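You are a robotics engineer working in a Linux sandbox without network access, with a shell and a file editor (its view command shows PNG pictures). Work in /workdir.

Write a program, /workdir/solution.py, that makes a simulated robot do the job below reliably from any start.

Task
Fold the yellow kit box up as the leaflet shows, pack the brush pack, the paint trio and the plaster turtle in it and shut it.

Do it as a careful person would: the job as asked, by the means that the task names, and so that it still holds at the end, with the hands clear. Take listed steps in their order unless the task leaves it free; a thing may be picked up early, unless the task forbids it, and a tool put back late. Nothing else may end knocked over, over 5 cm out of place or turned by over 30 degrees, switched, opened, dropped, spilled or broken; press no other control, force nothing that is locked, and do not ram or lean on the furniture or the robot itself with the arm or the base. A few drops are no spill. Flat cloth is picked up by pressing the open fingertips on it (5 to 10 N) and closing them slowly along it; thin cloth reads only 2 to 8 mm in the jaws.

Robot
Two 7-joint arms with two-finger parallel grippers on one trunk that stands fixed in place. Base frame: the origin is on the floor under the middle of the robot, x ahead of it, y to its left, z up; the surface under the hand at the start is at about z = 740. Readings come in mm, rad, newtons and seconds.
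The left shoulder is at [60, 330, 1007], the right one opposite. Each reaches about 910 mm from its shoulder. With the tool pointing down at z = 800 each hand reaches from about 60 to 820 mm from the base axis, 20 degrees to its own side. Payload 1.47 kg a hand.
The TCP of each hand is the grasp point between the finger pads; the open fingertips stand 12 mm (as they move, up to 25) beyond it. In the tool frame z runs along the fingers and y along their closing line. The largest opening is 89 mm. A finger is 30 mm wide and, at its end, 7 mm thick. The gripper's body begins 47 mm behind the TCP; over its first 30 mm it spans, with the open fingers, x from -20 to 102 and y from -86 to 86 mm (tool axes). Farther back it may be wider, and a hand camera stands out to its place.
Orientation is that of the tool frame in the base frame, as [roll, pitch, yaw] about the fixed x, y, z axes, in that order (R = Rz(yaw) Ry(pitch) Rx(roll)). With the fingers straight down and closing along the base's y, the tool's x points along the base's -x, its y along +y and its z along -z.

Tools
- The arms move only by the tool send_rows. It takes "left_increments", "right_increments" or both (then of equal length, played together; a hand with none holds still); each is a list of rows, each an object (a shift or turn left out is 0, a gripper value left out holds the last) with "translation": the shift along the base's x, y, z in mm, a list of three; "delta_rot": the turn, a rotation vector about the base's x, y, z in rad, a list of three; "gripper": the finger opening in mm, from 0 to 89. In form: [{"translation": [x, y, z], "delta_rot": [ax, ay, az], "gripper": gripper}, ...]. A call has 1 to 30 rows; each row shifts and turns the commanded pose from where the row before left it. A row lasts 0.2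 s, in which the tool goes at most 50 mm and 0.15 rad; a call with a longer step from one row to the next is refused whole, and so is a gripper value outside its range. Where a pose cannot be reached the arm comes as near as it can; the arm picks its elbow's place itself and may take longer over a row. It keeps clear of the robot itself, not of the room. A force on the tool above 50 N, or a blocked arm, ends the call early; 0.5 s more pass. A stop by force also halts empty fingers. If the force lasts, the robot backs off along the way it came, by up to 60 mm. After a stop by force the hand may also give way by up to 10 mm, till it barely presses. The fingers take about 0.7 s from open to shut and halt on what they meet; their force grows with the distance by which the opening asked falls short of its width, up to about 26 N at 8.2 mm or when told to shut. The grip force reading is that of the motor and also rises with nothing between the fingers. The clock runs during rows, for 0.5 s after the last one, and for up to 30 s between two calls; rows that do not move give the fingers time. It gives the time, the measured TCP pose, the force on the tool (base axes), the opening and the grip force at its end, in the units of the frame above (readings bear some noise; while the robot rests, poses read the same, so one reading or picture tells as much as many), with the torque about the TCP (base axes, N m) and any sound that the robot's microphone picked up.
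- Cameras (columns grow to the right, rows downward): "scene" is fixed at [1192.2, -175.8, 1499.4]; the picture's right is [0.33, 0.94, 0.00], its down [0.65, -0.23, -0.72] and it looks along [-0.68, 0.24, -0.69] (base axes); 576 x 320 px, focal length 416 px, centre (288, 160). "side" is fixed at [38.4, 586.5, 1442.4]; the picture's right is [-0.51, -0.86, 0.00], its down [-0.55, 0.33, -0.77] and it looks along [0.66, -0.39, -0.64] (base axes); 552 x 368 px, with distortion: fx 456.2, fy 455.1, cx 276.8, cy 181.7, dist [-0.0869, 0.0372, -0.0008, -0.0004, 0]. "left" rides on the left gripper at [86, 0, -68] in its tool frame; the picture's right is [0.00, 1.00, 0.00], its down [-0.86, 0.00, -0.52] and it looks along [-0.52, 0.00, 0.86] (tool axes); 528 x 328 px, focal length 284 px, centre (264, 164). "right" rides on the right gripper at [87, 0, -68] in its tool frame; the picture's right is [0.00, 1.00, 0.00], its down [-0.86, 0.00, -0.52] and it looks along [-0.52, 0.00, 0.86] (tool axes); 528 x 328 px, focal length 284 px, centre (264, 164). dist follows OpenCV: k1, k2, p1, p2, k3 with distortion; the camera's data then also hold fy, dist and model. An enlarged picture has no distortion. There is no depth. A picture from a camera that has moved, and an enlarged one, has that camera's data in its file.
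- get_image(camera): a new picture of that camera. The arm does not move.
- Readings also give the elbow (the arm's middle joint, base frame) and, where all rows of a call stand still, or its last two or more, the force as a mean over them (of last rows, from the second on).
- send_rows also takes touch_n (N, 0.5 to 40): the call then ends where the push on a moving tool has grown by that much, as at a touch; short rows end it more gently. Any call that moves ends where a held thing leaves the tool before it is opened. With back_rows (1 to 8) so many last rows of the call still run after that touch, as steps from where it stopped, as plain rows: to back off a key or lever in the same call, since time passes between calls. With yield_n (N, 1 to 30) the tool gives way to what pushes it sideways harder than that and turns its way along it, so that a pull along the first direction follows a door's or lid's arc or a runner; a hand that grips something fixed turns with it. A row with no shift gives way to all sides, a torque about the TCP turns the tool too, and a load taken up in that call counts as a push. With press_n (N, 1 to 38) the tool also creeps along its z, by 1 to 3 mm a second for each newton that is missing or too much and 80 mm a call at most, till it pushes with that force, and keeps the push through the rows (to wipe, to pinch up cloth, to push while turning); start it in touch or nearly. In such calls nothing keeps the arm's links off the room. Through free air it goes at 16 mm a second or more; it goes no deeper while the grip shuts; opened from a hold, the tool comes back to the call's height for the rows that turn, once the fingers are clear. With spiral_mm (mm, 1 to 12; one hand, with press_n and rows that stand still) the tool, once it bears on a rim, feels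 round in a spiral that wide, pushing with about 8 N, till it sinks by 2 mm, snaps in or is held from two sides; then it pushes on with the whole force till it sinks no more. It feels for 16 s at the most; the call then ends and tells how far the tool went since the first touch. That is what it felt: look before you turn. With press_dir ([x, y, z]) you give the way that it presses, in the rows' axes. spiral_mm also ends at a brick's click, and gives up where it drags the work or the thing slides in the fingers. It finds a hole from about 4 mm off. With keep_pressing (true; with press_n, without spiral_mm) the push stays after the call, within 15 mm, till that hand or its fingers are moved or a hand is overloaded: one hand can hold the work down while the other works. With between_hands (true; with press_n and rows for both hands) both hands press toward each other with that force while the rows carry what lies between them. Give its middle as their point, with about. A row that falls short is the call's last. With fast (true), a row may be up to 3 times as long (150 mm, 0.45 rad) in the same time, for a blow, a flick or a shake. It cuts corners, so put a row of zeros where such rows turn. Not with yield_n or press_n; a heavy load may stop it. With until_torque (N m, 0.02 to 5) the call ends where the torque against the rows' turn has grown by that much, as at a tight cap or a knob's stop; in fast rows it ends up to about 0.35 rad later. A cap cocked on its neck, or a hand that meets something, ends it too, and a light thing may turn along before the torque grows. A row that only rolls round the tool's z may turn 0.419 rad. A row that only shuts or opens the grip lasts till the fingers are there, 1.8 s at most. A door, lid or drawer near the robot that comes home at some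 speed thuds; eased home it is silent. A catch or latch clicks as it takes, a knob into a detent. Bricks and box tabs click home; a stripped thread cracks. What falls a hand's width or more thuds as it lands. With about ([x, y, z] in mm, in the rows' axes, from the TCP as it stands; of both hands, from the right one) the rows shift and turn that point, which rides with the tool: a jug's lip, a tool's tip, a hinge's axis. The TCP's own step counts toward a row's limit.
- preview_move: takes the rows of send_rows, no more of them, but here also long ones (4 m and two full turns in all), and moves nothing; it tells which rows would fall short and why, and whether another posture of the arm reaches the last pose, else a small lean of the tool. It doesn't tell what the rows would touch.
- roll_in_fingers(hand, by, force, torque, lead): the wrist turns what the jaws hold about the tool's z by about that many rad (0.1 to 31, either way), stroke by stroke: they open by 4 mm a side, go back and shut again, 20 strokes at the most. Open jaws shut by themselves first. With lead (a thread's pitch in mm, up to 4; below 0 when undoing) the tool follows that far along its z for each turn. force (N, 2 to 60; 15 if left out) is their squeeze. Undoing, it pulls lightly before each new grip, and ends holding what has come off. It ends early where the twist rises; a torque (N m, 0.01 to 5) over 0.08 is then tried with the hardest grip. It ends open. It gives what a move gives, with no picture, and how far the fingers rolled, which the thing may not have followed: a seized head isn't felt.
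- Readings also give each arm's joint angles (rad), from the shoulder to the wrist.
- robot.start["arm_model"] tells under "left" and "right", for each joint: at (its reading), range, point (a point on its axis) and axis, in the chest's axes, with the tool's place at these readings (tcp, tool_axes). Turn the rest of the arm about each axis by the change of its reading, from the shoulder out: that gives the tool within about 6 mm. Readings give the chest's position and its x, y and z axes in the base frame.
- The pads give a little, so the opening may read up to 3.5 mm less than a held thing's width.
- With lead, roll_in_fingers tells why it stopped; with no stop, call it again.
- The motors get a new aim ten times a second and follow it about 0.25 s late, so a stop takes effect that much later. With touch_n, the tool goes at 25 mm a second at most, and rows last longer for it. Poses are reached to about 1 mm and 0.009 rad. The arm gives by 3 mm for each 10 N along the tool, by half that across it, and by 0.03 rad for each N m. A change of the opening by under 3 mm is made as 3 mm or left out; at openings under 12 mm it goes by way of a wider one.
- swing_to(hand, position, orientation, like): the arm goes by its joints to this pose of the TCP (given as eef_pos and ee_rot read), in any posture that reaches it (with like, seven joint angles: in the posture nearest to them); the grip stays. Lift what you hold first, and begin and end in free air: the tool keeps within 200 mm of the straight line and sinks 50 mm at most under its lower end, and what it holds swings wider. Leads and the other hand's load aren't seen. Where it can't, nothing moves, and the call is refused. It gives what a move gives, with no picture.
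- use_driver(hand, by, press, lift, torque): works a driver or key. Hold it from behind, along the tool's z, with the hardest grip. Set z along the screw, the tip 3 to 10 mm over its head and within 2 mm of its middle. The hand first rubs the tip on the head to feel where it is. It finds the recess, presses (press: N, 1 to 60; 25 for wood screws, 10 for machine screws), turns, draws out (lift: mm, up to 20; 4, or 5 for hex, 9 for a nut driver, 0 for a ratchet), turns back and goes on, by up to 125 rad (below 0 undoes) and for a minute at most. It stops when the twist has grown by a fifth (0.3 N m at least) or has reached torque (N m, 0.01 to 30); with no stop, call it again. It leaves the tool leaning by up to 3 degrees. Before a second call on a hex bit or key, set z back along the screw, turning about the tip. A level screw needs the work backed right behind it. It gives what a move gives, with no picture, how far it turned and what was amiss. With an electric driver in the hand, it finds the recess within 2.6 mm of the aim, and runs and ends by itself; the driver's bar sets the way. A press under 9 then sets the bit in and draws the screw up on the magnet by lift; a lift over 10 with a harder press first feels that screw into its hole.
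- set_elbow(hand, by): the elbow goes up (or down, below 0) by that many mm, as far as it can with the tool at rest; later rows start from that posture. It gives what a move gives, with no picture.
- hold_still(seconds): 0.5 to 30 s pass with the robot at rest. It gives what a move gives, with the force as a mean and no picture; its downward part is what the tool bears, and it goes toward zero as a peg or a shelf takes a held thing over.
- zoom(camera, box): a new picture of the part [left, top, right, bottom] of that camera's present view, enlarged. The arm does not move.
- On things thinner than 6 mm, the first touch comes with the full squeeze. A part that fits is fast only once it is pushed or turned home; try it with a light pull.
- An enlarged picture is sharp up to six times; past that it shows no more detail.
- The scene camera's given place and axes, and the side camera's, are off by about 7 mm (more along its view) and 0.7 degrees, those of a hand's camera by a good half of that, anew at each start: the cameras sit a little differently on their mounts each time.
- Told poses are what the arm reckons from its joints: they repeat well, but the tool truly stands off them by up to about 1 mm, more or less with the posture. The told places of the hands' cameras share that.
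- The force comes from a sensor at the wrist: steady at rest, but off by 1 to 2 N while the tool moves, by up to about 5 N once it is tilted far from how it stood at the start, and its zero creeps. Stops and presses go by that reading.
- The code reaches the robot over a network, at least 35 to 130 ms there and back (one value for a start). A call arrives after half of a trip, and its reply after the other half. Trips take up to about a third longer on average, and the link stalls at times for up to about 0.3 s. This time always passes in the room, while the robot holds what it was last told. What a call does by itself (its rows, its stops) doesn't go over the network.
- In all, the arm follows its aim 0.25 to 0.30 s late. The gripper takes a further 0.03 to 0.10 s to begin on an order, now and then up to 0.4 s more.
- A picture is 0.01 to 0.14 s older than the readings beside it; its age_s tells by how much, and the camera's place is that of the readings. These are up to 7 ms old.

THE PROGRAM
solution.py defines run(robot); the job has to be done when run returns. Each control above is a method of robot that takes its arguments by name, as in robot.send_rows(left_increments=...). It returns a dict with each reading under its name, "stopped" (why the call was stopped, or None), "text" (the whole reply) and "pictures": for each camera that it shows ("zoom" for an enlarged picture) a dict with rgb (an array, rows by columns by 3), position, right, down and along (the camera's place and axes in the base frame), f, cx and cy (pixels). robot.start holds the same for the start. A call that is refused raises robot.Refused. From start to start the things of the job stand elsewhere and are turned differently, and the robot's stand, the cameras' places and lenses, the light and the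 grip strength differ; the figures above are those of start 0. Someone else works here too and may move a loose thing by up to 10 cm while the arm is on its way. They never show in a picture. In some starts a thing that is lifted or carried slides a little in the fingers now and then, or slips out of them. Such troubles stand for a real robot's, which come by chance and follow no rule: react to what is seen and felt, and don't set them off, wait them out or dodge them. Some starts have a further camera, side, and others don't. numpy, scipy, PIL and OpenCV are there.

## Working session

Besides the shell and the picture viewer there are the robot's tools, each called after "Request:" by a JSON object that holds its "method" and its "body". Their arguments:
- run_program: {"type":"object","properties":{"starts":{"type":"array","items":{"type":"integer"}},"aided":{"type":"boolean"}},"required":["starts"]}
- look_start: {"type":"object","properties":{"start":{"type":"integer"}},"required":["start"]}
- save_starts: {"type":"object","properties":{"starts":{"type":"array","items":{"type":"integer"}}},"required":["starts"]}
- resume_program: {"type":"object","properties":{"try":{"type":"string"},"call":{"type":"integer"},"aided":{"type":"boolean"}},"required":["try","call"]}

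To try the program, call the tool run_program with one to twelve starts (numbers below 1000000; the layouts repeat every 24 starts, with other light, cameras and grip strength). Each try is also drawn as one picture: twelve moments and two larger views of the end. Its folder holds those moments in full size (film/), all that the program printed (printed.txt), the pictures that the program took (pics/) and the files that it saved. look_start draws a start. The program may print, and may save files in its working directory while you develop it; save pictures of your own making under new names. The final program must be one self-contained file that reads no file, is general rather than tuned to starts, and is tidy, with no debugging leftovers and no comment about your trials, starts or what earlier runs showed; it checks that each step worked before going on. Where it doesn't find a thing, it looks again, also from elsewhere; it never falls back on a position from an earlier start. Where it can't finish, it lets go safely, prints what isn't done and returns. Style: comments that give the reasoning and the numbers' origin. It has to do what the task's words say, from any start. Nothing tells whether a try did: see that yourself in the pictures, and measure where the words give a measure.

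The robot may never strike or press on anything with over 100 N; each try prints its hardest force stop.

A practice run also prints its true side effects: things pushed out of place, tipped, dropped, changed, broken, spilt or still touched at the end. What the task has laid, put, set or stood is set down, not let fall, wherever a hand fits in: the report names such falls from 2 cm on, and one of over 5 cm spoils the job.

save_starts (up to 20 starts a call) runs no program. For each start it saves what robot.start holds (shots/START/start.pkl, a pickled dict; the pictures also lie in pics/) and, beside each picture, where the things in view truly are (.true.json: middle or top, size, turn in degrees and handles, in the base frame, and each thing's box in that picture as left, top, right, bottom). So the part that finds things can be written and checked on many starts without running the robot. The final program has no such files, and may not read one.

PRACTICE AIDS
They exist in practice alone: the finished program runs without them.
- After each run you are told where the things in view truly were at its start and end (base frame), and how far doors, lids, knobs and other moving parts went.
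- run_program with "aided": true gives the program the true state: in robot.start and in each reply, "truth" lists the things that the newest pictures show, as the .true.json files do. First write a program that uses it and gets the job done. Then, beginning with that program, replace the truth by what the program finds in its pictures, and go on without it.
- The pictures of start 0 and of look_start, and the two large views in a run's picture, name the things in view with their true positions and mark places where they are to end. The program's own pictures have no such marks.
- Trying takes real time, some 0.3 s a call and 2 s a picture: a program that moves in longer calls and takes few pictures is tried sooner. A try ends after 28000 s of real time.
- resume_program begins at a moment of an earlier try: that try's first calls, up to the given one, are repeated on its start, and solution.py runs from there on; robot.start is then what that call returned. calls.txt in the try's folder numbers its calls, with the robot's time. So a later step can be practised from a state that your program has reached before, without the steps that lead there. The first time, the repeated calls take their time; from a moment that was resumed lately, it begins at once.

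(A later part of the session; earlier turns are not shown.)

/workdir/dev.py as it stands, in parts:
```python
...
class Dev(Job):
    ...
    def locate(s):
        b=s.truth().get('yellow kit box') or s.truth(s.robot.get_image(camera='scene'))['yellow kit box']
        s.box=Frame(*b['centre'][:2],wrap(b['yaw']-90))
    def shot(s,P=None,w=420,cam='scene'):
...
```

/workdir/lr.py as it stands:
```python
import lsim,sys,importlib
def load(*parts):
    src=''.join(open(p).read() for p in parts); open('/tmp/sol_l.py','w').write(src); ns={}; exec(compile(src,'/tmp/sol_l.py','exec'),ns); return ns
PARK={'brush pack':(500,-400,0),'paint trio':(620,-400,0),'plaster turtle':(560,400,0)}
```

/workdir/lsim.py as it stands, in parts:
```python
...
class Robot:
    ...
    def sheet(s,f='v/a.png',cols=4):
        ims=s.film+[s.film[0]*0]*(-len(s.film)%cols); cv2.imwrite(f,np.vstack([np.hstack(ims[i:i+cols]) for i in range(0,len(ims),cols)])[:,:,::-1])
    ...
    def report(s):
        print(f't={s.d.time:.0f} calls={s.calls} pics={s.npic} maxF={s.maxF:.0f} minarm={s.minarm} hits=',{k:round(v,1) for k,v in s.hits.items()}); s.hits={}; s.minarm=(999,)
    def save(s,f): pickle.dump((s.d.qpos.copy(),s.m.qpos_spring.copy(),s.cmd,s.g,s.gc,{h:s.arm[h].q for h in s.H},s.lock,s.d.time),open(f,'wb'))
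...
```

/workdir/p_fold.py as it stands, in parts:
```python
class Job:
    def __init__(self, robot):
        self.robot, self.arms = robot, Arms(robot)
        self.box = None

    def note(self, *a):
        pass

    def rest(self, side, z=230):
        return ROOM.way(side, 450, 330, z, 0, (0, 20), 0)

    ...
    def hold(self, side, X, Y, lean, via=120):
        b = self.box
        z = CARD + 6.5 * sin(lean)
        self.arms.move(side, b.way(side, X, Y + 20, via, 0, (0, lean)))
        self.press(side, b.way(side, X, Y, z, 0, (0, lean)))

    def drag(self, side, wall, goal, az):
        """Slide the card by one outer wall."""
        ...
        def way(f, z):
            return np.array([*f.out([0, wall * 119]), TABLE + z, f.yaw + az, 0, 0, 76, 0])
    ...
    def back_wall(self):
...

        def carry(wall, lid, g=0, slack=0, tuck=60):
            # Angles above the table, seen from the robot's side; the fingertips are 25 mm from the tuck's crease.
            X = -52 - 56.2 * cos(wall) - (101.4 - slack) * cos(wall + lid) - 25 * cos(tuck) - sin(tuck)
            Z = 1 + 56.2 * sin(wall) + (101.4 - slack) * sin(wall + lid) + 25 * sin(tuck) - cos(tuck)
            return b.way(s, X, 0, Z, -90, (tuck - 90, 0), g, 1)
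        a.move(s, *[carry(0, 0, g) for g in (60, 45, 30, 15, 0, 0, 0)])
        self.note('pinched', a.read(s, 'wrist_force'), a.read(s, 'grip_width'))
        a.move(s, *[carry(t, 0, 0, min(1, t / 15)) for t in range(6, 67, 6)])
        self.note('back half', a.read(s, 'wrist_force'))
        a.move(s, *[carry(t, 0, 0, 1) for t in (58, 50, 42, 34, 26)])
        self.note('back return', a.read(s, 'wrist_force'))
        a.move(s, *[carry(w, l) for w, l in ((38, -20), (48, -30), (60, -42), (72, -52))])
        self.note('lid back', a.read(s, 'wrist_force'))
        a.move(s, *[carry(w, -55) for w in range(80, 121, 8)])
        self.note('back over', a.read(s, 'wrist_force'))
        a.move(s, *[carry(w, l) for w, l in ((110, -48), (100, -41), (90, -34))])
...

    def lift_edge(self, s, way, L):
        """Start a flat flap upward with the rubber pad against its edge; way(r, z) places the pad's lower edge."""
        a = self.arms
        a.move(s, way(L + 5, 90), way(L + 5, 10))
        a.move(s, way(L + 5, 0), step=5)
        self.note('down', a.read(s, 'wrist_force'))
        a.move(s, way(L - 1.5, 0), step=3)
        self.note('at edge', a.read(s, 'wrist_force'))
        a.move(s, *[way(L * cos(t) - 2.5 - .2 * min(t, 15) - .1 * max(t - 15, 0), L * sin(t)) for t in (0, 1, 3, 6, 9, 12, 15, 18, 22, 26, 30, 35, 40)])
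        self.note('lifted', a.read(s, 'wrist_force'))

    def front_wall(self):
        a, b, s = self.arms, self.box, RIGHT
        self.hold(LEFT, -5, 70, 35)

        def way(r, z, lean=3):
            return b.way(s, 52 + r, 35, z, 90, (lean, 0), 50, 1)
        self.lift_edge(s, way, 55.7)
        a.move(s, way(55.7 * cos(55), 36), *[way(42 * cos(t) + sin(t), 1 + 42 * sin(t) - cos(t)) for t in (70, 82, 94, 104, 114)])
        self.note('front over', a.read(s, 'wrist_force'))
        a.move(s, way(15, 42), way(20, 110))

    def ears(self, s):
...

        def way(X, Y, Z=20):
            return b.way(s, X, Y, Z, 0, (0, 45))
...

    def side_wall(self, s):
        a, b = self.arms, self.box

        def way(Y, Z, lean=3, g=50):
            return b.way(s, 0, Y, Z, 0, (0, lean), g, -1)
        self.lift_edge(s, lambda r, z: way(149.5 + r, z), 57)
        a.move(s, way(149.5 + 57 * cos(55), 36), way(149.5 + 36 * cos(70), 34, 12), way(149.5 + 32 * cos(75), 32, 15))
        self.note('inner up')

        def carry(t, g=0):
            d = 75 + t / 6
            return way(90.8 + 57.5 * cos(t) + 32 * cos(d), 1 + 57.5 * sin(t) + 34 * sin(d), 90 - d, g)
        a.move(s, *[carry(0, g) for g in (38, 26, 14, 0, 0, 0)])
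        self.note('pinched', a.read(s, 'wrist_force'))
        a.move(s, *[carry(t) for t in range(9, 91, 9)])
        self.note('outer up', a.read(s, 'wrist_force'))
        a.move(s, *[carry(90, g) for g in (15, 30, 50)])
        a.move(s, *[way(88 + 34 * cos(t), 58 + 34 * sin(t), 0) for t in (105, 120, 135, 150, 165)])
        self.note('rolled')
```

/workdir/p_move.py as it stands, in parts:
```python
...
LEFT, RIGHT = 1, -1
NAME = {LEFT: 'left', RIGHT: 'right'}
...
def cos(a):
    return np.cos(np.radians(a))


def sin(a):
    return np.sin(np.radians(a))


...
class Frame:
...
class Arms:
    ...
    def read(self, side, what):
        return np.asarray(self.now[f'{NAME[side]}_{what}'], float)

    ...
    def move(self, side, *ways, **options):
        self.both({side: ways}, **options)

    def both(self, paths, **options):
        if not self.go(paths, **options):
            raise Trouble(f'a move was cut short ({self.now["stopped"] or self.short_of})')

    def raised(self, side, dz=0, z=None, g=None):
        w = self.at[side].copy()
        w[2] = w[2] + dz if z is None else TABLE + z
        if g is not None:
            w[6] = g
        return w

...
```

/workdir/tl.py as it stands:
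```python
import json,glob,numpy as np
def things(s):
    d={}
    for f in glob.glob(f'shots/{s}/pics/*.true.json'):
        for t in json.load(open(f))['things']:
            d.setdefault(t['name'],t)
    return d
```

View /workdir/v/a.png

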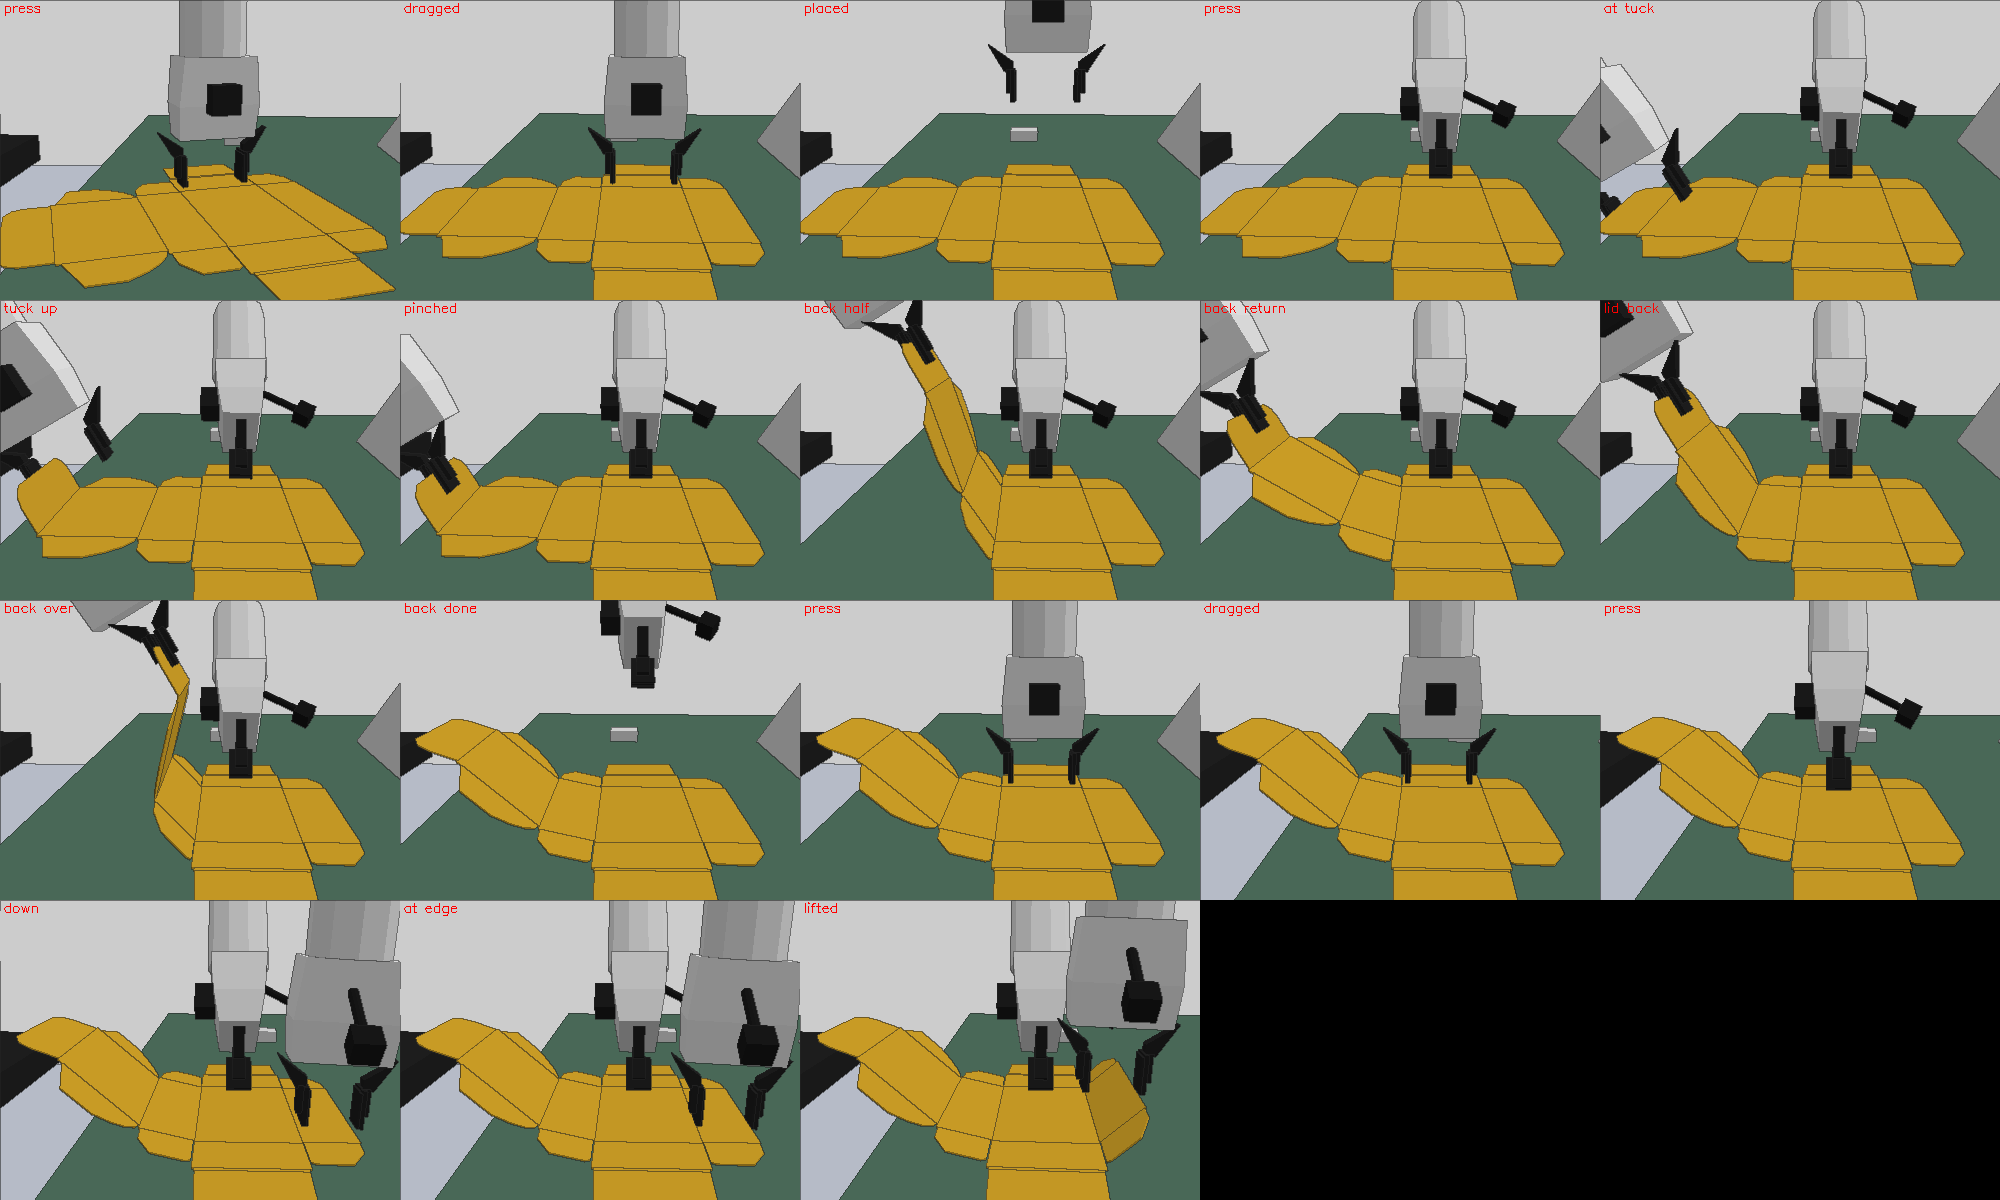

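```bash
cd /workdir && python3 - <<'E'
s=open('p_fold.py').read()
i=s.index("        a.move(s, *[carry(t, 0, 0, min(1"); j=s.index("    def lift_edge")
s=s[:i]+'''        a.move(s, *[carry(t, 0, 0, min(1, t / 15)) for t in range(6, 31, 6)])
        a.move(LEFT, a.raised(LEFT, 12))
        shift = np.r_[np.array([self.work_x, b.xy[1]]) - b.xy, np.zeros(6)]
        a.both({k: [a.at[k] + shift] for k in NAME}, step=25)
        b.xy += shift[:2]
        a.move(LEFT, a.raised(LEFT, -12), step=8)
        self.note('pulled', a.read(s, 'wrist_force'))
        a.move(s, *[carry(t, 0, 0, .3, max(60, t - 25)) for t in range(36, 123, 6)])
        self.note('back over', a.read(s, 'wrist_force'))
        a.move(s, *[carry(t, 0, 0, .3, t) for t in (110, 100, 90)])
        self.note('back return', a.read(s, 'wrist_force'))
        a.move(s, carry(90, 0, 50) * [1, 1, 1, 1, 1, 1, 1, 0])
        a.both({s: [a.raised(s, 45)], LEFT: [a.raised(LEFT, 20)]})
        a.both({s: [self.rest(s, 260)], LEFT: [a.raised(LEFT, 50)]})

'''+s[j:]
s=s.replace("*[way(L * cos(t) - 2.5 - .2 * min(t, 15) - .1 * max(t - 15, 0), L * sin(t)) for t in (0, 1, 3, 6, 9, 12, 15, 18, 22, 26, 30, 35, 40)]",
 "*[way((L - 2 - min(t, 20) / 12) * cos(t), (L - 2) * sin(t)) for t in (0, 1, 3, 6, 9, 12, 16, 21, 27, 34, 42, 50, 58, 66)]")
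s=s.replace("a.move(s, way(55.7 * cos(55), 36), *[way(42 * cos(t) + sin(t), 1 + 42 * sin(t) - cos(t)) for t in (70, 82, 94, 104, 114)])",
 "a.move(s, *[way(r * cos(t) + sin(t), 1 + r * sin(t) - cos(t)) for t, r in ((76, 49), (86, 44), (96, 44), (106, 44), (114, 44))])")
s=s.replace("a.move(s, way(149.5 + 57 * cos(55), 36), way(149.5 + 36 * cos(70), 34, 12), way(149.5 + 32 * cos(75), 32, 15))","a.move(s, way(149.5 + 46 * cos(74), 44, 12), way(149.5 + 34 * cos(75), 34, 15))")
s=s.replace("        self.box = None\n","        self.box = None\n        self.work_x = 510\n")
open('p_fold.py','w').write(s)
E
cat > t1.py <<'E'
from lr import *
globals().update(load('p_move.py','p_fold.py','dev.py'))
r=lsim.Robot(0,box=(588,0,0),items=PARK); r.eye=np.array([200,-500,250])
j=Dev(r); a=j.arms
try:
    a.both({s:[j.rest(s)] for s in NAME}); j.locate(); j.snaps=0
    j.back_wall(); j.snaps=1; j.note('back done'); r.report()
    j.locate()
    j.front_wall(); j.note('front done'); r.report()
    a.both({LEFT:[a.raised(LEFT,20),a.raised(LEFT,80)],RIGHT:[j.rest(RIGHT,150)]}); j.locate()
    j.hold(LEFT,0,125,45,60); j.ears(RIGHT); j.note('ears'); r.report()
    pickle.dump(a.at,open('/tmp/at1','wb')); r.save('/tmp/s1')
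    j.side_wall(RIGHT); r.report()
finally: r.sheet(cols=5)
E
sed -i 's/^import lsim,sys/import pickle,lsim,sys/' lr.py
time python3 t1.py
```

```text
9 press [-0.   0.7 17.1] |  box=[588.0, -0.0, 740.9],0.0,0.1
14 at tuck [0.  0.1 0. ] |  box=[588.0, -0.1, 740.8],0.0,0.0
16 tuck up [-1.4 -0.4  0.1] | Tk=62 box=[588.2, -0.1, 740.9],0.1,0.1
18 pinched [ 1.3  1.6 -0.2] 1.4026011544580275 | Tk=59 box=[587.5, -0.5, 740.8],-0.1,0.0
22 pulled [ 5.8  2.6 -3.7] | B=28 Lid=3 Tk=29 box=[512.4, -1.4, 741.3],-0.4,0.3
26 back over [ 0.4 -1.2  1.3] | B=105 Lid=21 Tk=-31 box=[513.5, -1.7, 741.6],0.1,0.5
27 back return [-0.  -0.7  1.4] | B=82 Lid=11 Tk=-3 box=[513.4, -1.7, 741.5],0.0,0.4
32 back done | B=80 Tk=-9 box=[513.4, -1.6, 740.9],0.0,0.1
t=32 calls=17 pics=0 maxF=19 minarm=(np.float64(113.14063431742204), 'fore', 'cam', 13) hits= {}
35 press [-0.   0.7 17.7] | B=80 Tk=-9 box=[513.4, -1.7, 740.9],0.0,0.1
39 down [-0.  -0.2  1.7] | B=80 Tk=-9 box=[513.3, -1.7, 740.9],0.0,0.1
41 at edge [2.6 0.1 1.9] | B=80 Tk=-9 box=[513.3, -1.7, 740.9],0.0,0.1
44 lifted [3.5 1.2 6.1] | F=64 B=80 Tk=-9 box=[511.9, -1.5, 740.9],-0.7,0.1
45 front over [0.1 0.5 0.5] | F=111 B=80 Tk=-9 box=[511.9, -1.6, 740.9],-0.7,0.1
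46 front done | F=88 B=80 Tk=-9 box=[511.9, -1.6, 740.9],-0.7,0.1
t=46 calls=26 pics=0 maxF=43 minarm=(np.float64(76.07677024990352), 'body', 'lump', 25) hits= {}
52 press [ 0.1  0.7 17.4] | F=88 B=80 Tk=-9 box=[511.9, -1.6, 740.9],-0.7,0.1
57 ear -1 | LBe=91 F=88 B=78 Lid=7 LW=57 Tk=-9 box=[511.9, -1.6, 741.0],-0.7,0.1
61 ear 1 | LFe=91 LBe=68 F=90 B=80 LW=35 Tk=-9 box=[511.8, -1.6, 741.0],-0.7,0.1
62 ears over | LFe=120 LBe=68 F=88 B=80 LW=35 Tk=-9 box=[508.3, -1.4, 740.8],-2.2,0.0
63 ears | LFe=97 LBe=68 F=88 B=80 LW=35 Tk=-9 box=[508.3, -1.4, 740.8],-2.2,0.0
t=63 calls=36 pics=0 maxF=43 minarm=(np.float64(129.25333730622864), 'body', 'fing', 27) hits= {('right body', 'left lid wing'): np.float64(5.2)}
66 down [-0.1  0.1  1.9] | LFe=97 LBe=68 F=88 B=80 LW=35 Tk=-9 box=[508.3, -1.4, 740.8],-2.2,0.0
67 at edge [ 0.1 -3.4  1.6] | LFe=97 LBe=68 F=88 B=80 LW=35 Tk=-9 box=[508.3, -1.4, 740.8],-2.2,0.0
70 lifted [ 0.8 -1.8  2.3] | LFe=97 LBe=82 F=88 B=75 LO=67 LT=-63 LI=-6 LW=35 Tk=-9 box=[508.2, -1.1, 740.9],-2.2,0.1
71 inner up | LFe=97 LBe=86 F=88 B=76 LO=78 LT=-103 LW=35 Tk=-9 box=[508.2, -1.0, 740.8],-2.2,0.1
73 pinched [ 0.1 -0.2  0.2] | LFe=97 LBe=78 F=88 B=77 LO=51 LT=-82 LW=35 Tk=-9 box=[508.3, -1.0, 740.8],-2.2,0.0
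76 outer up [-0.1  0.3 -0.2] | LFe=97 LBe=78 F=88 B=77 LO=51 LT=-82 LW=35 Tk=-9 box=[508.3, -1.0, 740.8],-2.2,0.0
78 rolled | LFe=97 LBe=77 F=88 B=77 LO=51 LT=-82 LW=35 Tk=-9 box=[508.3, -1.1, 740.8],-2.2,0.0
t=78 calls=45 pics=0 maxF=43 minarm=(np.float64(139.199560054302), 'fing', 'fing', 45) hits= {}
real	0m12.751s
user	0m12.788s
sys	0m0.076s
```

View /workdir/v/a.png

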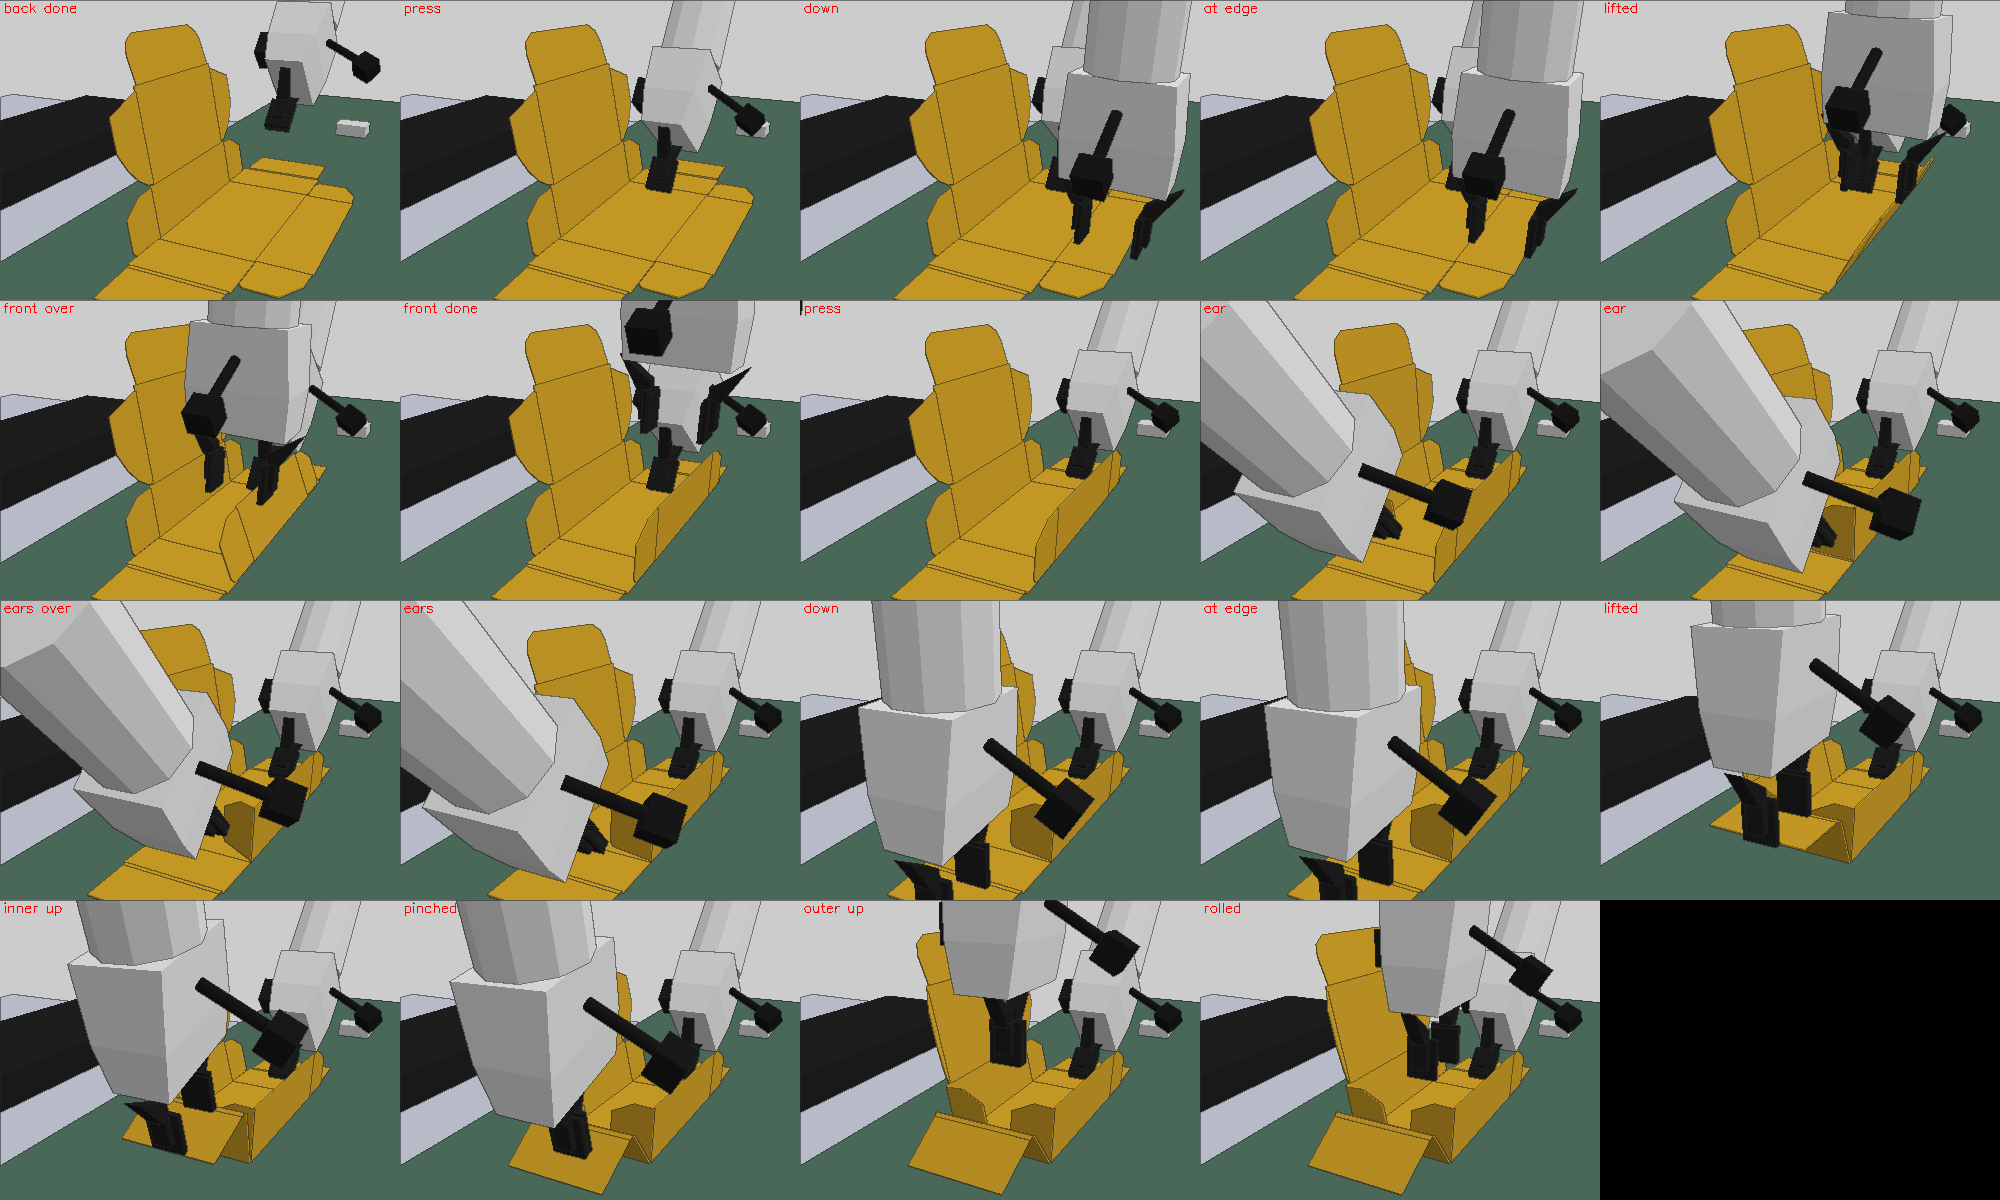

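```bash
cd /workdir && python3 - <<'E'
from tl import things
E_=[350,450,350,400,300,400,400,350,350,350,400,350,400,350,300,350,250,350,400,350,400,300,450,400]
for s in range(24):
    t=things(s); b=t['yellow kit box']
    print(s,E_[s],[round(x) for x in b['centre'][:2]],round((b['yaw']-90+180)%360-180),*[(n[:4],[round(x) for x in t[n]['centre'][:2]],round(t[n]['yaw'])) for n in t if 'yellow' not in n])
E
```

```text
0 350 [539, 91] 175 ('brus', [620, -279], 111) ('pain', [637, -112], 174) ('plas', [620, 464], 172)
1 450 [593, 106] 67 ('brus', [586, -363], -113) ('pain', [623, -197], 176) ('plas', [536, 336], -46)
2 350 [538, -58] -75 ('brus', [594, -276], 134) ('pain', [425, -288], -95) ('plas', [590, 325], 37)
3 400 [611, 27] 96 ('brus', [684, -324], -142) ('pain', [496, -341], -108) ('plas', [623, 270], -40)
4 300 [510, -16] 141 ('brus', [445, -342], 70) ('pain', [587, -387], 108) ('plas', [535, 275], 120)
5 400 [539, -201] -63 ('brus', [759, -379], -41) ('pain', [562, -403], 130) ('plas', [717, 131], -1)
6 400 [582, 88] 124 ('brus', [726, -296], -91) ('pain', [599, -296], 166) ('plas', [617, 304], 31)
7 350 [548, 30] 144 ('brus', [501, -236], 145) ('pain', [691, -254], 29) ('plas', [553, 285], 145)
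8 350 [482, -216] -129 ('brus', [735, -396], 93) ('pain', [643, -424], 53) ('plas', [583, 197], -38)
9 350 [532, -116] -177 ('brus', [695, -331], 130) ('pain', [701, -184], -114) ('plas', [614, 262], -45)
10 400 [506, -190] -164 ('brus', [835, -331], -36) ('pain', [675, -371], 92) ('plas', [628, 143], 177)
11 350 [604, 106] 27 ('brus', [688, -213], -84) ('pain', [551, -262], 94) ('plas', [438, 342], 35)
12 400 [590, -32] 58 ('brus', [768, -345], -139) ('pain', [574, -314], -55) ('plas', [672, 154], 24)
13 350 [460, 10] 173 ('brus', [620, -250], -126) ('pain', [428, -319], 179) ('plas', [620, 368], 134)
14 300 [508, 171] 97 ('brus', [669, -300], -66) ('pain', [571, -233], 28) ('plas', [705, 368], 30)
15 350 [558, 35] -145 ('brus', [681, -233], 141) ('pain', [439, -193], 19) ('plas', [676, 311], 130)
16 250 [406, -30] 154 ('brus', [619, -242], 68) ('pain', [474, -299], -92) ('plas', [383, 315], -20)
17 350 [646, -32] 23 ('brus', [734, -356], -97) ('pain', [621, -321], 135) ('plas', [585, 272], 16)
18 400 [637, 67] -37 ('brus', [663, -201], -61) ('pain', [591, -231], 81) ('plas', [504, 350], -128)
19 350 [578, -49] -25 ('brus', [733, -272], -142) ('pain', [587, -420], 29) ('plas', [469, 231], 105)
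20 400 [599, -18] -116 ('brus', [604, -223], 16) ('pain', [767, -219], -16) ('plas', [680, 388], 76)
21 300 [532, -1] 77 ('brus', [658, -302], 59) ('pain', [429, -290], -41) ('plas', [410, 228], 47)
22 450 [626, -76] -161 ('brus', [650, -423], -122) ('pain', [504, -266], -59) ('plas', [587, 248], -142)
23 400 [612, -47] 54 ('brus', [702, -435], -61) ('pain', [781, -272], 64) ('plas', [587, 356], 35)
```

```bash
cd /workdir && python3 - <<'E'
s=open('p_fold.py').read()
i=s.index("        def way(X, Y, Z=20)"); j=s.index("    def side_wall")
s=s[:i]+'''        def way(X, Y, Z=25):
            return b.way(s, X, Y, Z, 0, (0, 57))
        for end in (-1, 1):
            a.move(s, way(end * 40, 175, 50), way(end * 84, 160, 30), way(end * 84, 120))
            a.move(s, *[way(end * X, Y) for X, Y in ((55, 119), (36, 116), (18, 107), (8, 94), (8, 79.5))], step=15)
            self.note('ear', end)
            a.move(s, way(end * 8, 130))

'''+s[j:]
open('p_fold.py','w').write(s)
E
python3 t1.py | tail -16
cat > e7.py <<'E'
def run(robot):
    j=Dev(robot); a=j.arms; n0=j.note
    def note(*x):
        n0(*x)
        if x[0] in('tuck up','back over','back done','front done','ear','lifted','inner up','outer up','rolled'): j.shot()
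    j.note=note
    a.both({s:[j.rest(s)] for s in NAME}); j.locate(); j.shot(w=600)
    j.drag(LEFT,1,Frame(588,0,0),90); j.locate(); j.note('placed')
    j.back_wall(); j.note('back done')
    j.locate()
    j.front_wall(); j.note('front done')
    a.both({LEFT:[a.raised(LEFT,20),a.raised(LEFT,80)],RIGHT:[j.rest(RIGHT,150)]}); j.locate()
    j.hold(LEFT,0,125,45,60); j.ears(RIGHT); j.note('ears'); j.locate()
    j.side_wall(RIGHT)
E
cat mk.sh; ./mk.sh p_move.py p_fold.py dev.py e7.py; head -5 solution.py
```

```text
45 front over [0.1 0.5 0.5] | F=111 B=80 Tk=-9 box=[511.9, -1.6, 740.9],-0.7,0.1
46 front done | F=88 B=80 Tk=-9 box=[511.9, -1.6, 740.9],-0.7,0.1
t=46 calls=26 pics=0 maxF=43 minarm=(np.float64(76.07677024990352), 'body', 'lump', 25) hits= {}
52 press [ 0.1  0.7 17.4] | F=88 B=80 Tk=-9 box=[511.9, -1.6, 740.9],-0.7,0.1
57 ear -1 | LBe=127 F=88 B=80 Tk=-9 box=[521.8, 0.1, 740.9],3.2,0.1
62 ear 1 | LFe=21 LBe=115 F=88 B=80 Tk=-9 box=[528.1, 5.0, 740.9],6.8,0.1
62 ears | LFe=21 LBe=107 F=88 B=80 Tk=-9 box=[528.1, 4.9, 741.0],6.8,0.1
t=62 calls=36 pics=0 maxF=43 minarm=(np.float64(129.25333730622864), 'body', 'fing', 27) hits= {}
66 down [-0.1  0.1  1.9] | LFe=21 LBe=107 F=88 B=80 Tk=-9 box=[528.1, 4.9, 741.0],6.8,0.1
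67 at edge [ 0.  -0.4  1.9] | LFe=21 LBe=107 F=88 B=80 Tk=-9 box=[528.1, 4.9, 741.0],6.8,0.1
70 lifted [ 0.1 -0.1 -0.1] | LFe=21 LBe=107 F=88 B=80 Tk=-9 box=[528.1, 4.9, 741.0],6.8,0.1
71 inner up | LFe=21 LBe=107 F=88 B=80 Tk=-9 box=[528.1, 4.9, 741.0],6.8,0.1
73 pinched [ 0.1 -0.2  0.2] | LFe=21 LBe=107 F=88 B=80 Tk=-9 box=[528.1, 4.9, 741.0],6.8,0.1
75 outer up [-0.1  0.3 -0.2] | LFe=21 LBe=107 F=88 B=80 Tk=-9 box=[528.1, 4.9, 741.0],6.8,0.1
78 rolled | LFe=21 LBe=107 F=88 B=80 Tk=-9 box=[528.1, 4.9, 741.0],6.8,0.1
t=78 calls=45 pics=0 maxF=43 minarm=(np.float64(139.19956000968088), 'fing', 'fing', 45) hits= {}
#!/bin/bash
cat "$@" > /workdir/solution.py; python3 -m py_compile /workdir/solution.py
import numpy as np
import cv2
from scipy.spatial.transform import Rotation as Rot

LEFT, RIGHT = 1, -1
```

```bash
cd /workdir && cat > t2.py <<'E'
from lr import *
globals().update(load('p_move.py','p_fold.py','dev.py'))
r=lsim.Robot(0,box=(588,0,0),items=PARK); r.eye=np.array([-20,100,400]); r.at=np.array([0,-90,30]); r.f=800
j=Dev(r); a=j.arms; j.snaps=0
try:
    a.both({s:[j.rest(s)] for s in NAME}); j.locate()
    j.back_wall(); j.locate(); j.front_wall()
    a.both({LEFT:[a.raised(LEFT,20),a.raised(LEFT,80)],RIGHT:[j.rest(RIGHT,150)]}); j.locate()
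    j.hold(LEFT,0,125,45,60); b=j.box; s=RIGHT
    def way(X, Y, Z=25): return b.way(s, X, Y, Z, 0, (0, 57))
    end=-1
    a.move(s, way(end * 40, 175, 50), way(end * 84, 160, 30), way(end * 84, 120)); j.snaps=1; j.note('x')
    for X,Y in ((70,120),(55, 119), (36, 116), (18, 107), (8, 94), (8, 79.5)):
        a.move(s,way(end*X,Y),step=15); j.note(X,Y,a.read(s,'wrist_force'),[(r.gn[g[0]],r.gn[g[1]]) for g in r.d.contact.geom if 'ear' in r.gn[g[0]]+r.gn[g[1]] and 'table' not in r.gn[g[0]]])
finally: r.sheet(cols=4)
E
python3 t2.py | tail -7
```

```text
55 x | F=88 B=80 Tk=-9 box=[511.9, -1.6, 740.9],-0.7,0.1
55 70 120 [-0.1  0.1  0.1] [('right plate-1', 'left back ear')] | LBe=6 F=88 B=82 Tk=-9 box=[511.9, -1.6, 740.9],-0.7,0.1
56 55 119 [-0.3 -0.3  0.3] [('right plate-1', 'left back ear')] | LBe=27 F=88 B=90 Tk=-9 box=[512.0, -1.6, 740.9],-0.7,0.0
57 36 116 [-0.5 -0.1  0.2] [('right plate-1', 'left back ear')] | LBe=55 F=88 B=88 Tk=-9 box=[512.1, -1.6, 740.8],-0.6,0.0
58 18 107 [-0.1 -0.2 -0.2] [('right plate-1', 'left back ear')] | LBe=73 F=88 B=85 Tk=-9 box=[512.1, -1.7, 740.8],-0.6,0.0
59 8 94 [-0.3 -0.1 -0. ] [('right plate-1', 'left back ear')] | LBe=89 F=88 B=84 Tk=-9 box=[512.1, -1.6, 740.8],-0.6,0.0
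60 8 79.5 [ 0.1 -0.4 -0.1] [('right plate-1', 'left back ear')] | LBe=113 F=88 B=84 Tk=-9 box=[512.1, -1.6, 740.8],-0.6,0.0
```

View /workdir/v/a.png

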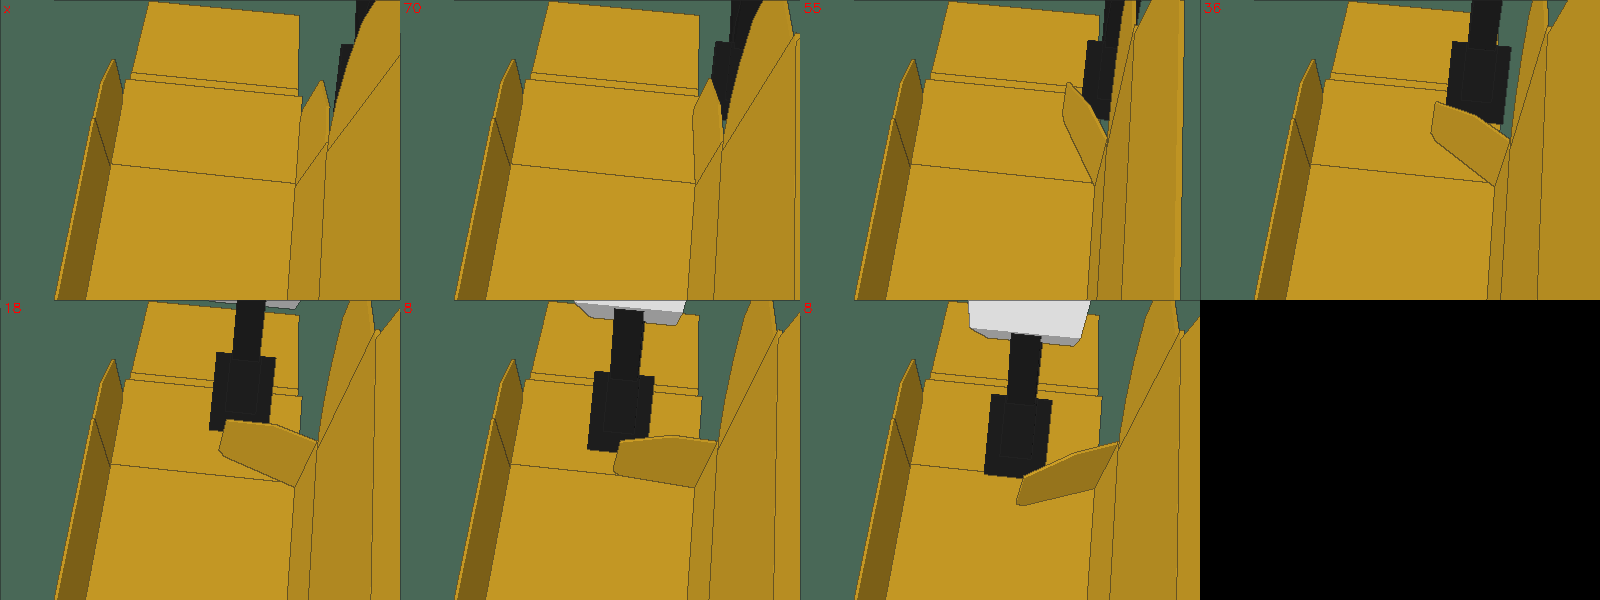

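Request:
{"method": "run_program", "body": {"starts": [17,19], "aided": true}}

```text
start 17: the program crashed; ended at 11 s after 4 calls; force stops 0; side effects: kit box right side is still touched; picture: runs/012_start17/film.png
truly, at the start (base frame, mm): yellow kit box middle [646.0, -32.0, 741.0], turned 113.0 degrees; brush pack middle [734.0, -356.0, 748.0], turned -97.0 degrees; yellow kit box inside top [643.0, -33.0, 742.0], turned 113.0 degrees; paint trio middle [621.0, -321.0, 749.0], turned 135.0 degrees; plaster turtle middle [585.0, 272.0, 749.0], turned 16.0 degrees; yellow kit box right inner wall middle [577.0, 133.0, 741.0], turned to 0.0 degrees (shut 90.0, open 0.0); yellow kit box left lid wing middle [539.0, -189.0, 741.0], turned to 0.0 degrees (shut 90.0, open 0.0); yellow kit box tuck flap middle [430.0, -123.0, 741.0], turned to -0.0 degrees (shut 90.0, open 0.0); yellow kit box right back ear middle [531.0, 40.0, 741.0], turned to 0.0 degrees (shut 90.0, open 0.0); yellow kit box right lid wing middle [459.0, 1.0, 741.0], turned to 0.0 degrees (shut 90.0, open 0.0); yellow kit box right wall top middle [588.0, 106.0, 741.0], turned to 0.0 degrees (shut 90.0, open 0.0); yellow kit box lid middle [500.0, -94.0, 741.0], turned to -0.0 degrees (shut 90.0, open 0.0); yellow kit box right outer wall middle [600.0, 78.0, 741.0], turned to -0.0 degrees (shut 90.0, open 0.0); yellow kit box left back ear middle [618.0, -164.0, 741.0], turned to 0.0 degrees (shut 90.0, open 0.0); yellow kit box back wall middle [573.0, -63.0, 741.0], turned to -0.0 degrees (shut 90.0, open 0.0); yellow kit box right front ear middle [675.0, 101.0, 741.0], turned to -0.0 degrees (shut 90.0, open 0.0)
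truly, at the end (base frame, mm): yellow kit box middle [647.0, -32.0, 741.0], turned 113.0 degrees; brush pack middle [734.0, -356.0, 748.0], turned -97.0 degrees; yellow kit box inside top [643.0, -34.0, 742.0], turned 113.0 degrees; paint trio middle [621.0, -321.0, 749.0], turned 135.0 degrees; plaster turtle middle [585.0, 272.0, 749.0], turned 16.0 degrees; yellow kit box right outer wall middle [601.0, 78.0, 741.0], turned to -0.0 degrees (shut 90.0, open 0.0); yellow kit box right wall top middle [589.0, 105.0, 741.0], turned to 0.1 degrees (shut 90.0, open 0.0); yellow kit box right inner wall middle [577.0, 133.0, 741.0], turned to -0.0 degrees (shut 90.0, open 0.0); yellow kit box right back ear middle [532.0, 40.0, 741.0], turned to 0.0 degrees (shut 90.0, open 0.0); yellow kit box right front ear middle [676.0, 101.0, 741.0], turned to 0.0 degrees (shut 90.0, open 0.0); yellow kit box back wall middle [573.0, -63.0, 741.0], turned to 0.0 degrees (shut 90.0, open 0.0); yellow kit box front wall middle [720.0, -1.0, 741.0], turned to 0.0 degrees (shut 90.0, open 0.0); yellow kit box right lid wing middle [459.0, 1.0, 741.0], turned to 0.0 degrees (shut 90.0, open 0.0); yellow kit box lid middle [501.0, -94.0, 741.0], turned to -0.0 degrees (shut 90.0, open 0.0); yellow kit box left outer wall middle [693.0, -142.0, 741.0], turned to 0.0 degrees (shut 90.0, open 0.0); yellow kit box left back ear middle [618.0, -165.0, 741.0], turned to -0.0 degrees (shut 90.0, open 0.0)
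truly, parts that move: yellow kit box right inner wall turns from 90 (shut) to 0 (open) degrees: 0 at the start, 0 to 0 on the way, -0 at the end; yellow kit box left lid wing turns from 90 (shut) to 0 (open) degrees: 0 at the start, 0 to 0 on the way, 0 at the end; yellow kit box tuck flap turns from 90 (shut) to 0 (open) degrees: -0 at the start, -0 to -0 on the way, -0 at the end; yellow kit box right back ear turns from 90 (shut) to 0 (open) degrees: 0 at the start, 0 to 0 on the way, 0 at the end; yellow kit box right lid wing turns from 90 (shut) to 0 (open) degrees: 0 at the start, 0 to 0 on the way, 0 at the end; yellow kit box right wall top turns from 90 (shut) to 0 (open) degrees: 0 at the start, 0 to 0.1 on the way, 0.1 at the end; yellow kit box lid turns from 90 (shut) to 0 (open) degrees: -0 at the start, -0 to -0 on the way, -0 at the end; yellow kit box right outer wall turns from 90 (shut) to 0 (open) degrees: -0 at the start, -0 to -0 on the way, -0 at the end
11 press [-2.1  1.   6.9] | LFe? LT? LI? LW? Tk? box=[647.0, -32.0, 741.0],23.0,0
Traceback (most recent call last):
  File "solution.py", line 322, in run
    j.drag(LEFT,1,Frame(588,0,0),90); j.locate(); j.note('placed')
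    ~~~~~~^^^^^^^^^^^^^^^^^^^^^^^^^^
  File "solution.py", line 188, in drag
    self.press(side, way(b, CARD), 2.5)
    ~~~~~~~~~~^^^^^^^^^^^^^^^^^^^^^^^^^
  File "solution.py", line 174, in press
    self.note('press', a.read(side, 'wrist_force'))
    ~~~~~~~~~^^^^^^^^^^^^^^^^^^^^^^^^^^^^^^^^^^^^^^
  File "solution.py", line 318, in note
    n0(*x)
    ~~^^^^
  File "solution.py", line 303, in note
    if hasattr(s.robot,'snap') and getattr(s,'snaps',1): s.robot.snap(str(a[0]))
                                                         ~~~~~~~~~~~~^^^^^^^^^^^
TypeError: Robot.__getattr__.<locals>.call() takes 0 positional arguments but 1 was given

start 19: the program crashed; ended at 10 s after 4 calls; force stops 0; side effects: kit box right side is still touched; picture: runs/012_start19/film.png
truly, at the start (base frame, mm): yellow kit box middle [578.0, -49.0, 741.0], turned 65.0 degrees; brush pack middle [733.0, -272.0, 748.0], turned -142.0 degrees; yellow kit box inside top [574.0, -47.0, 742.0], turned 65.0 degrees; paint trio middle [587.0, -420.0, 749.0], turned 29.0 degrees; plaster turtle middle [469.0, 231.0, 749.0], turned 105.0 degrees; yellow kit box right lid wing middle [475.0, 112.0, 741.0], turned to 0.0 degrees (shut 90.0, open 0.0); yellow kit box lid middle [433.0, 17.0, 741.0], turned to -0.0 degrees (shut 90.0, open 0.0); yellow kit box tuck flap middle [364.0, 49.0, 741.0], turned to -0.0 degrees (shut 90.0, open 0.0); yellow kit box right back ear middle [553.0, 85.0, 741.0], turned to 0.0 degrees (shut 90.0, open 0.0); yellow kit box back wall middle [505.0, -16.0, 741.0], turned to -0.0 degrees (shut 90.0, open 0.0); yellow kit box left lid wing middle [389.0, -76.0, 741.0], turned to 0.0 degrees (shut 90.0, open 0.0); yellow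 kit box right outer wall middle [627.0, 59.0, 741.0], turned to -0.0 degrees (shut 90.0, open 0.0); yellow kit box right wall top middle [640.0, 87.0, 741.0], turned to 0.0 degrees (shut 90.0, open 0.0); yellow kit box right inner wall middle [652.0, 114.0, 741.0], turned to 0.0 degrees (shut 90.0, open 0.0); yellow kit box left back ear middle [460.0, -117.0, 741.0], turned to 0.0 degrees (shut 90.0, open 0.0); yellow kit box right front ear middle [695.0, 19.0, 741.0], turned to -0.0 degrees (shut 90.0, open 0.0)
truly, at the end (base frame, mm): yellow kit box middle [578.0, -49.0, 741.0], turned 65.0 degrees; brush pack middle [733.0, -272.0, 748.0], turned -142.0 degrees; yellow kit box inside top [574.0, -47.0, 742.0], turned 65.0 degrees; paint trio middle [587.0, -420.0, 749.0], turned 29.0 degrees; plaster turtle middle [469.0, 231.0, 749.0], turned 105.0 degrees; yellow kit box right outer wall middle [627.0, 59.0, 741.0], turned to -0.0 degrees (shut 90.0, open 0.0); yellow kit box right wall top middle [640.0, 87.0, 741.0], turned to 0.2 degrees (shut 90.0, open 0.0); yellow kit box right inner wall middle [653.0, 114.0, 741.0], turned to -0.0 degrees (shut 90.0, open 0.0); yellow kit box right front ear middle [695.0, 19.0, 741.0], turned to 0.0 degrees (shut 90.0, open 0.0); yellow kit box right back ear middle [553.0, 85.0, 741.0], turned to 0.0 degrees (shut 90.0, open 0.0); yellow kit box front wall middle [650.0, -82.0, 741.0], turned to 0.0 degrees (shut 90.0, open 0.0); yellow kit box back wall middle [505.0, -16.0, 741.0], turned to 0.0 degrees (shut 90.0, open 0.0); yellow kit box right lid wing middle [475.0, 112.0, 741.0], turned to 0.0 degrees (shut 90.0, open 0.0); yellow kit box lid middle [433.0, 17.0, 741.0], turned to 0.0 degrees (shut 90.0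, open 0.0); yellow kit box left outer wall middle [528.0, -157.0, 741.0], turned to -0.0 degrees (shut 90.0, open 0.0); yellow kit box left front ear middle [603.0, -183.0, 741.0], turned to -0.0 degrees (shut 90.0, open 0.0)
truly, parts that move: yellow kit box right lid wing turns from 90 (shut) to 0 (open) degrees: 0 at the start, 0 to 0 on the way, 0 at the end; yellow kit box lid turns from 90 (shut) to 0 (open) degrees: -0 at the start, -0 to -0 on the way, 0 at the end; yellow kit box tuck flap turns from 90 (shut) to 0 (open) degrees: -0 at the start, -0 to -0 on the way, -0 at the end; yellow kit box right back ear turns from 90 (shut) to 0 (open) degrees: 0 at the start, 0 to 0 on the way, 0 at the end; yellow kit box back wall turns from 90 (shut) to 0 (open) degrees: -0 at the start, -0 to -0 on the way, 0 at the end; yellow kit box left lid wing turns from 90 (shut) to 0 (open) degrees: 0 at the start, 0 to 0 on the way, 0 at the end; yellow kit box right outer wall turns from 90 (shut) to 0 (open) degrees: -0 at the start, -0 to -0 on the way, -0 at the end; yellow kit box right wall top turns from 90 (shut) to 0 (open) degrees: 0 at the start, 0 to 0.2 on the way, 0.2 at the end
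10 press [0.1 0.4 3.8] | LBe? LT? LI? LW? Tk? box=[578.0, -49.0, 741.0],-25.0,0
Traceback (most recent call last):
  File "solution.py", line 322, in run
    j.drag(LEFT,1,Frame(588,0,0),90); j.locate(); j.note('placed')
    ~~~~~~^^^^^^^^^^^^^^^^^^^^^^^^^^
  File "solution.py", line 188, in drag
    self.press(side, way(b, CARD), 2.5)
    ~~~~~~~~~~^^^^^^^^^^^^^^^^^^^^^^^^^
  File "solution.py", line 174, in press
    self.note('press', a.read(side, 'wrist_force'))
    ~~~~~~~~~^^^^^^^^^^^^^^^^^^^^^^^^^^^^^^^^^^^^^^
  File "solution.py", line 318, in note
    n0(*x)
    ~~^^^^
  File "solution.py", line 303, in note
    if hasattr(s.robot,'snap') and getattr(s,'snaps',1): s.robot.snap(str(a[0]))
                                                         ~~~~~~~~~~~~^^^^^^^^^^^
TypeError: Robot.__getattr__.<locals>.call() takes 0 positional arguments but 1 was given
```

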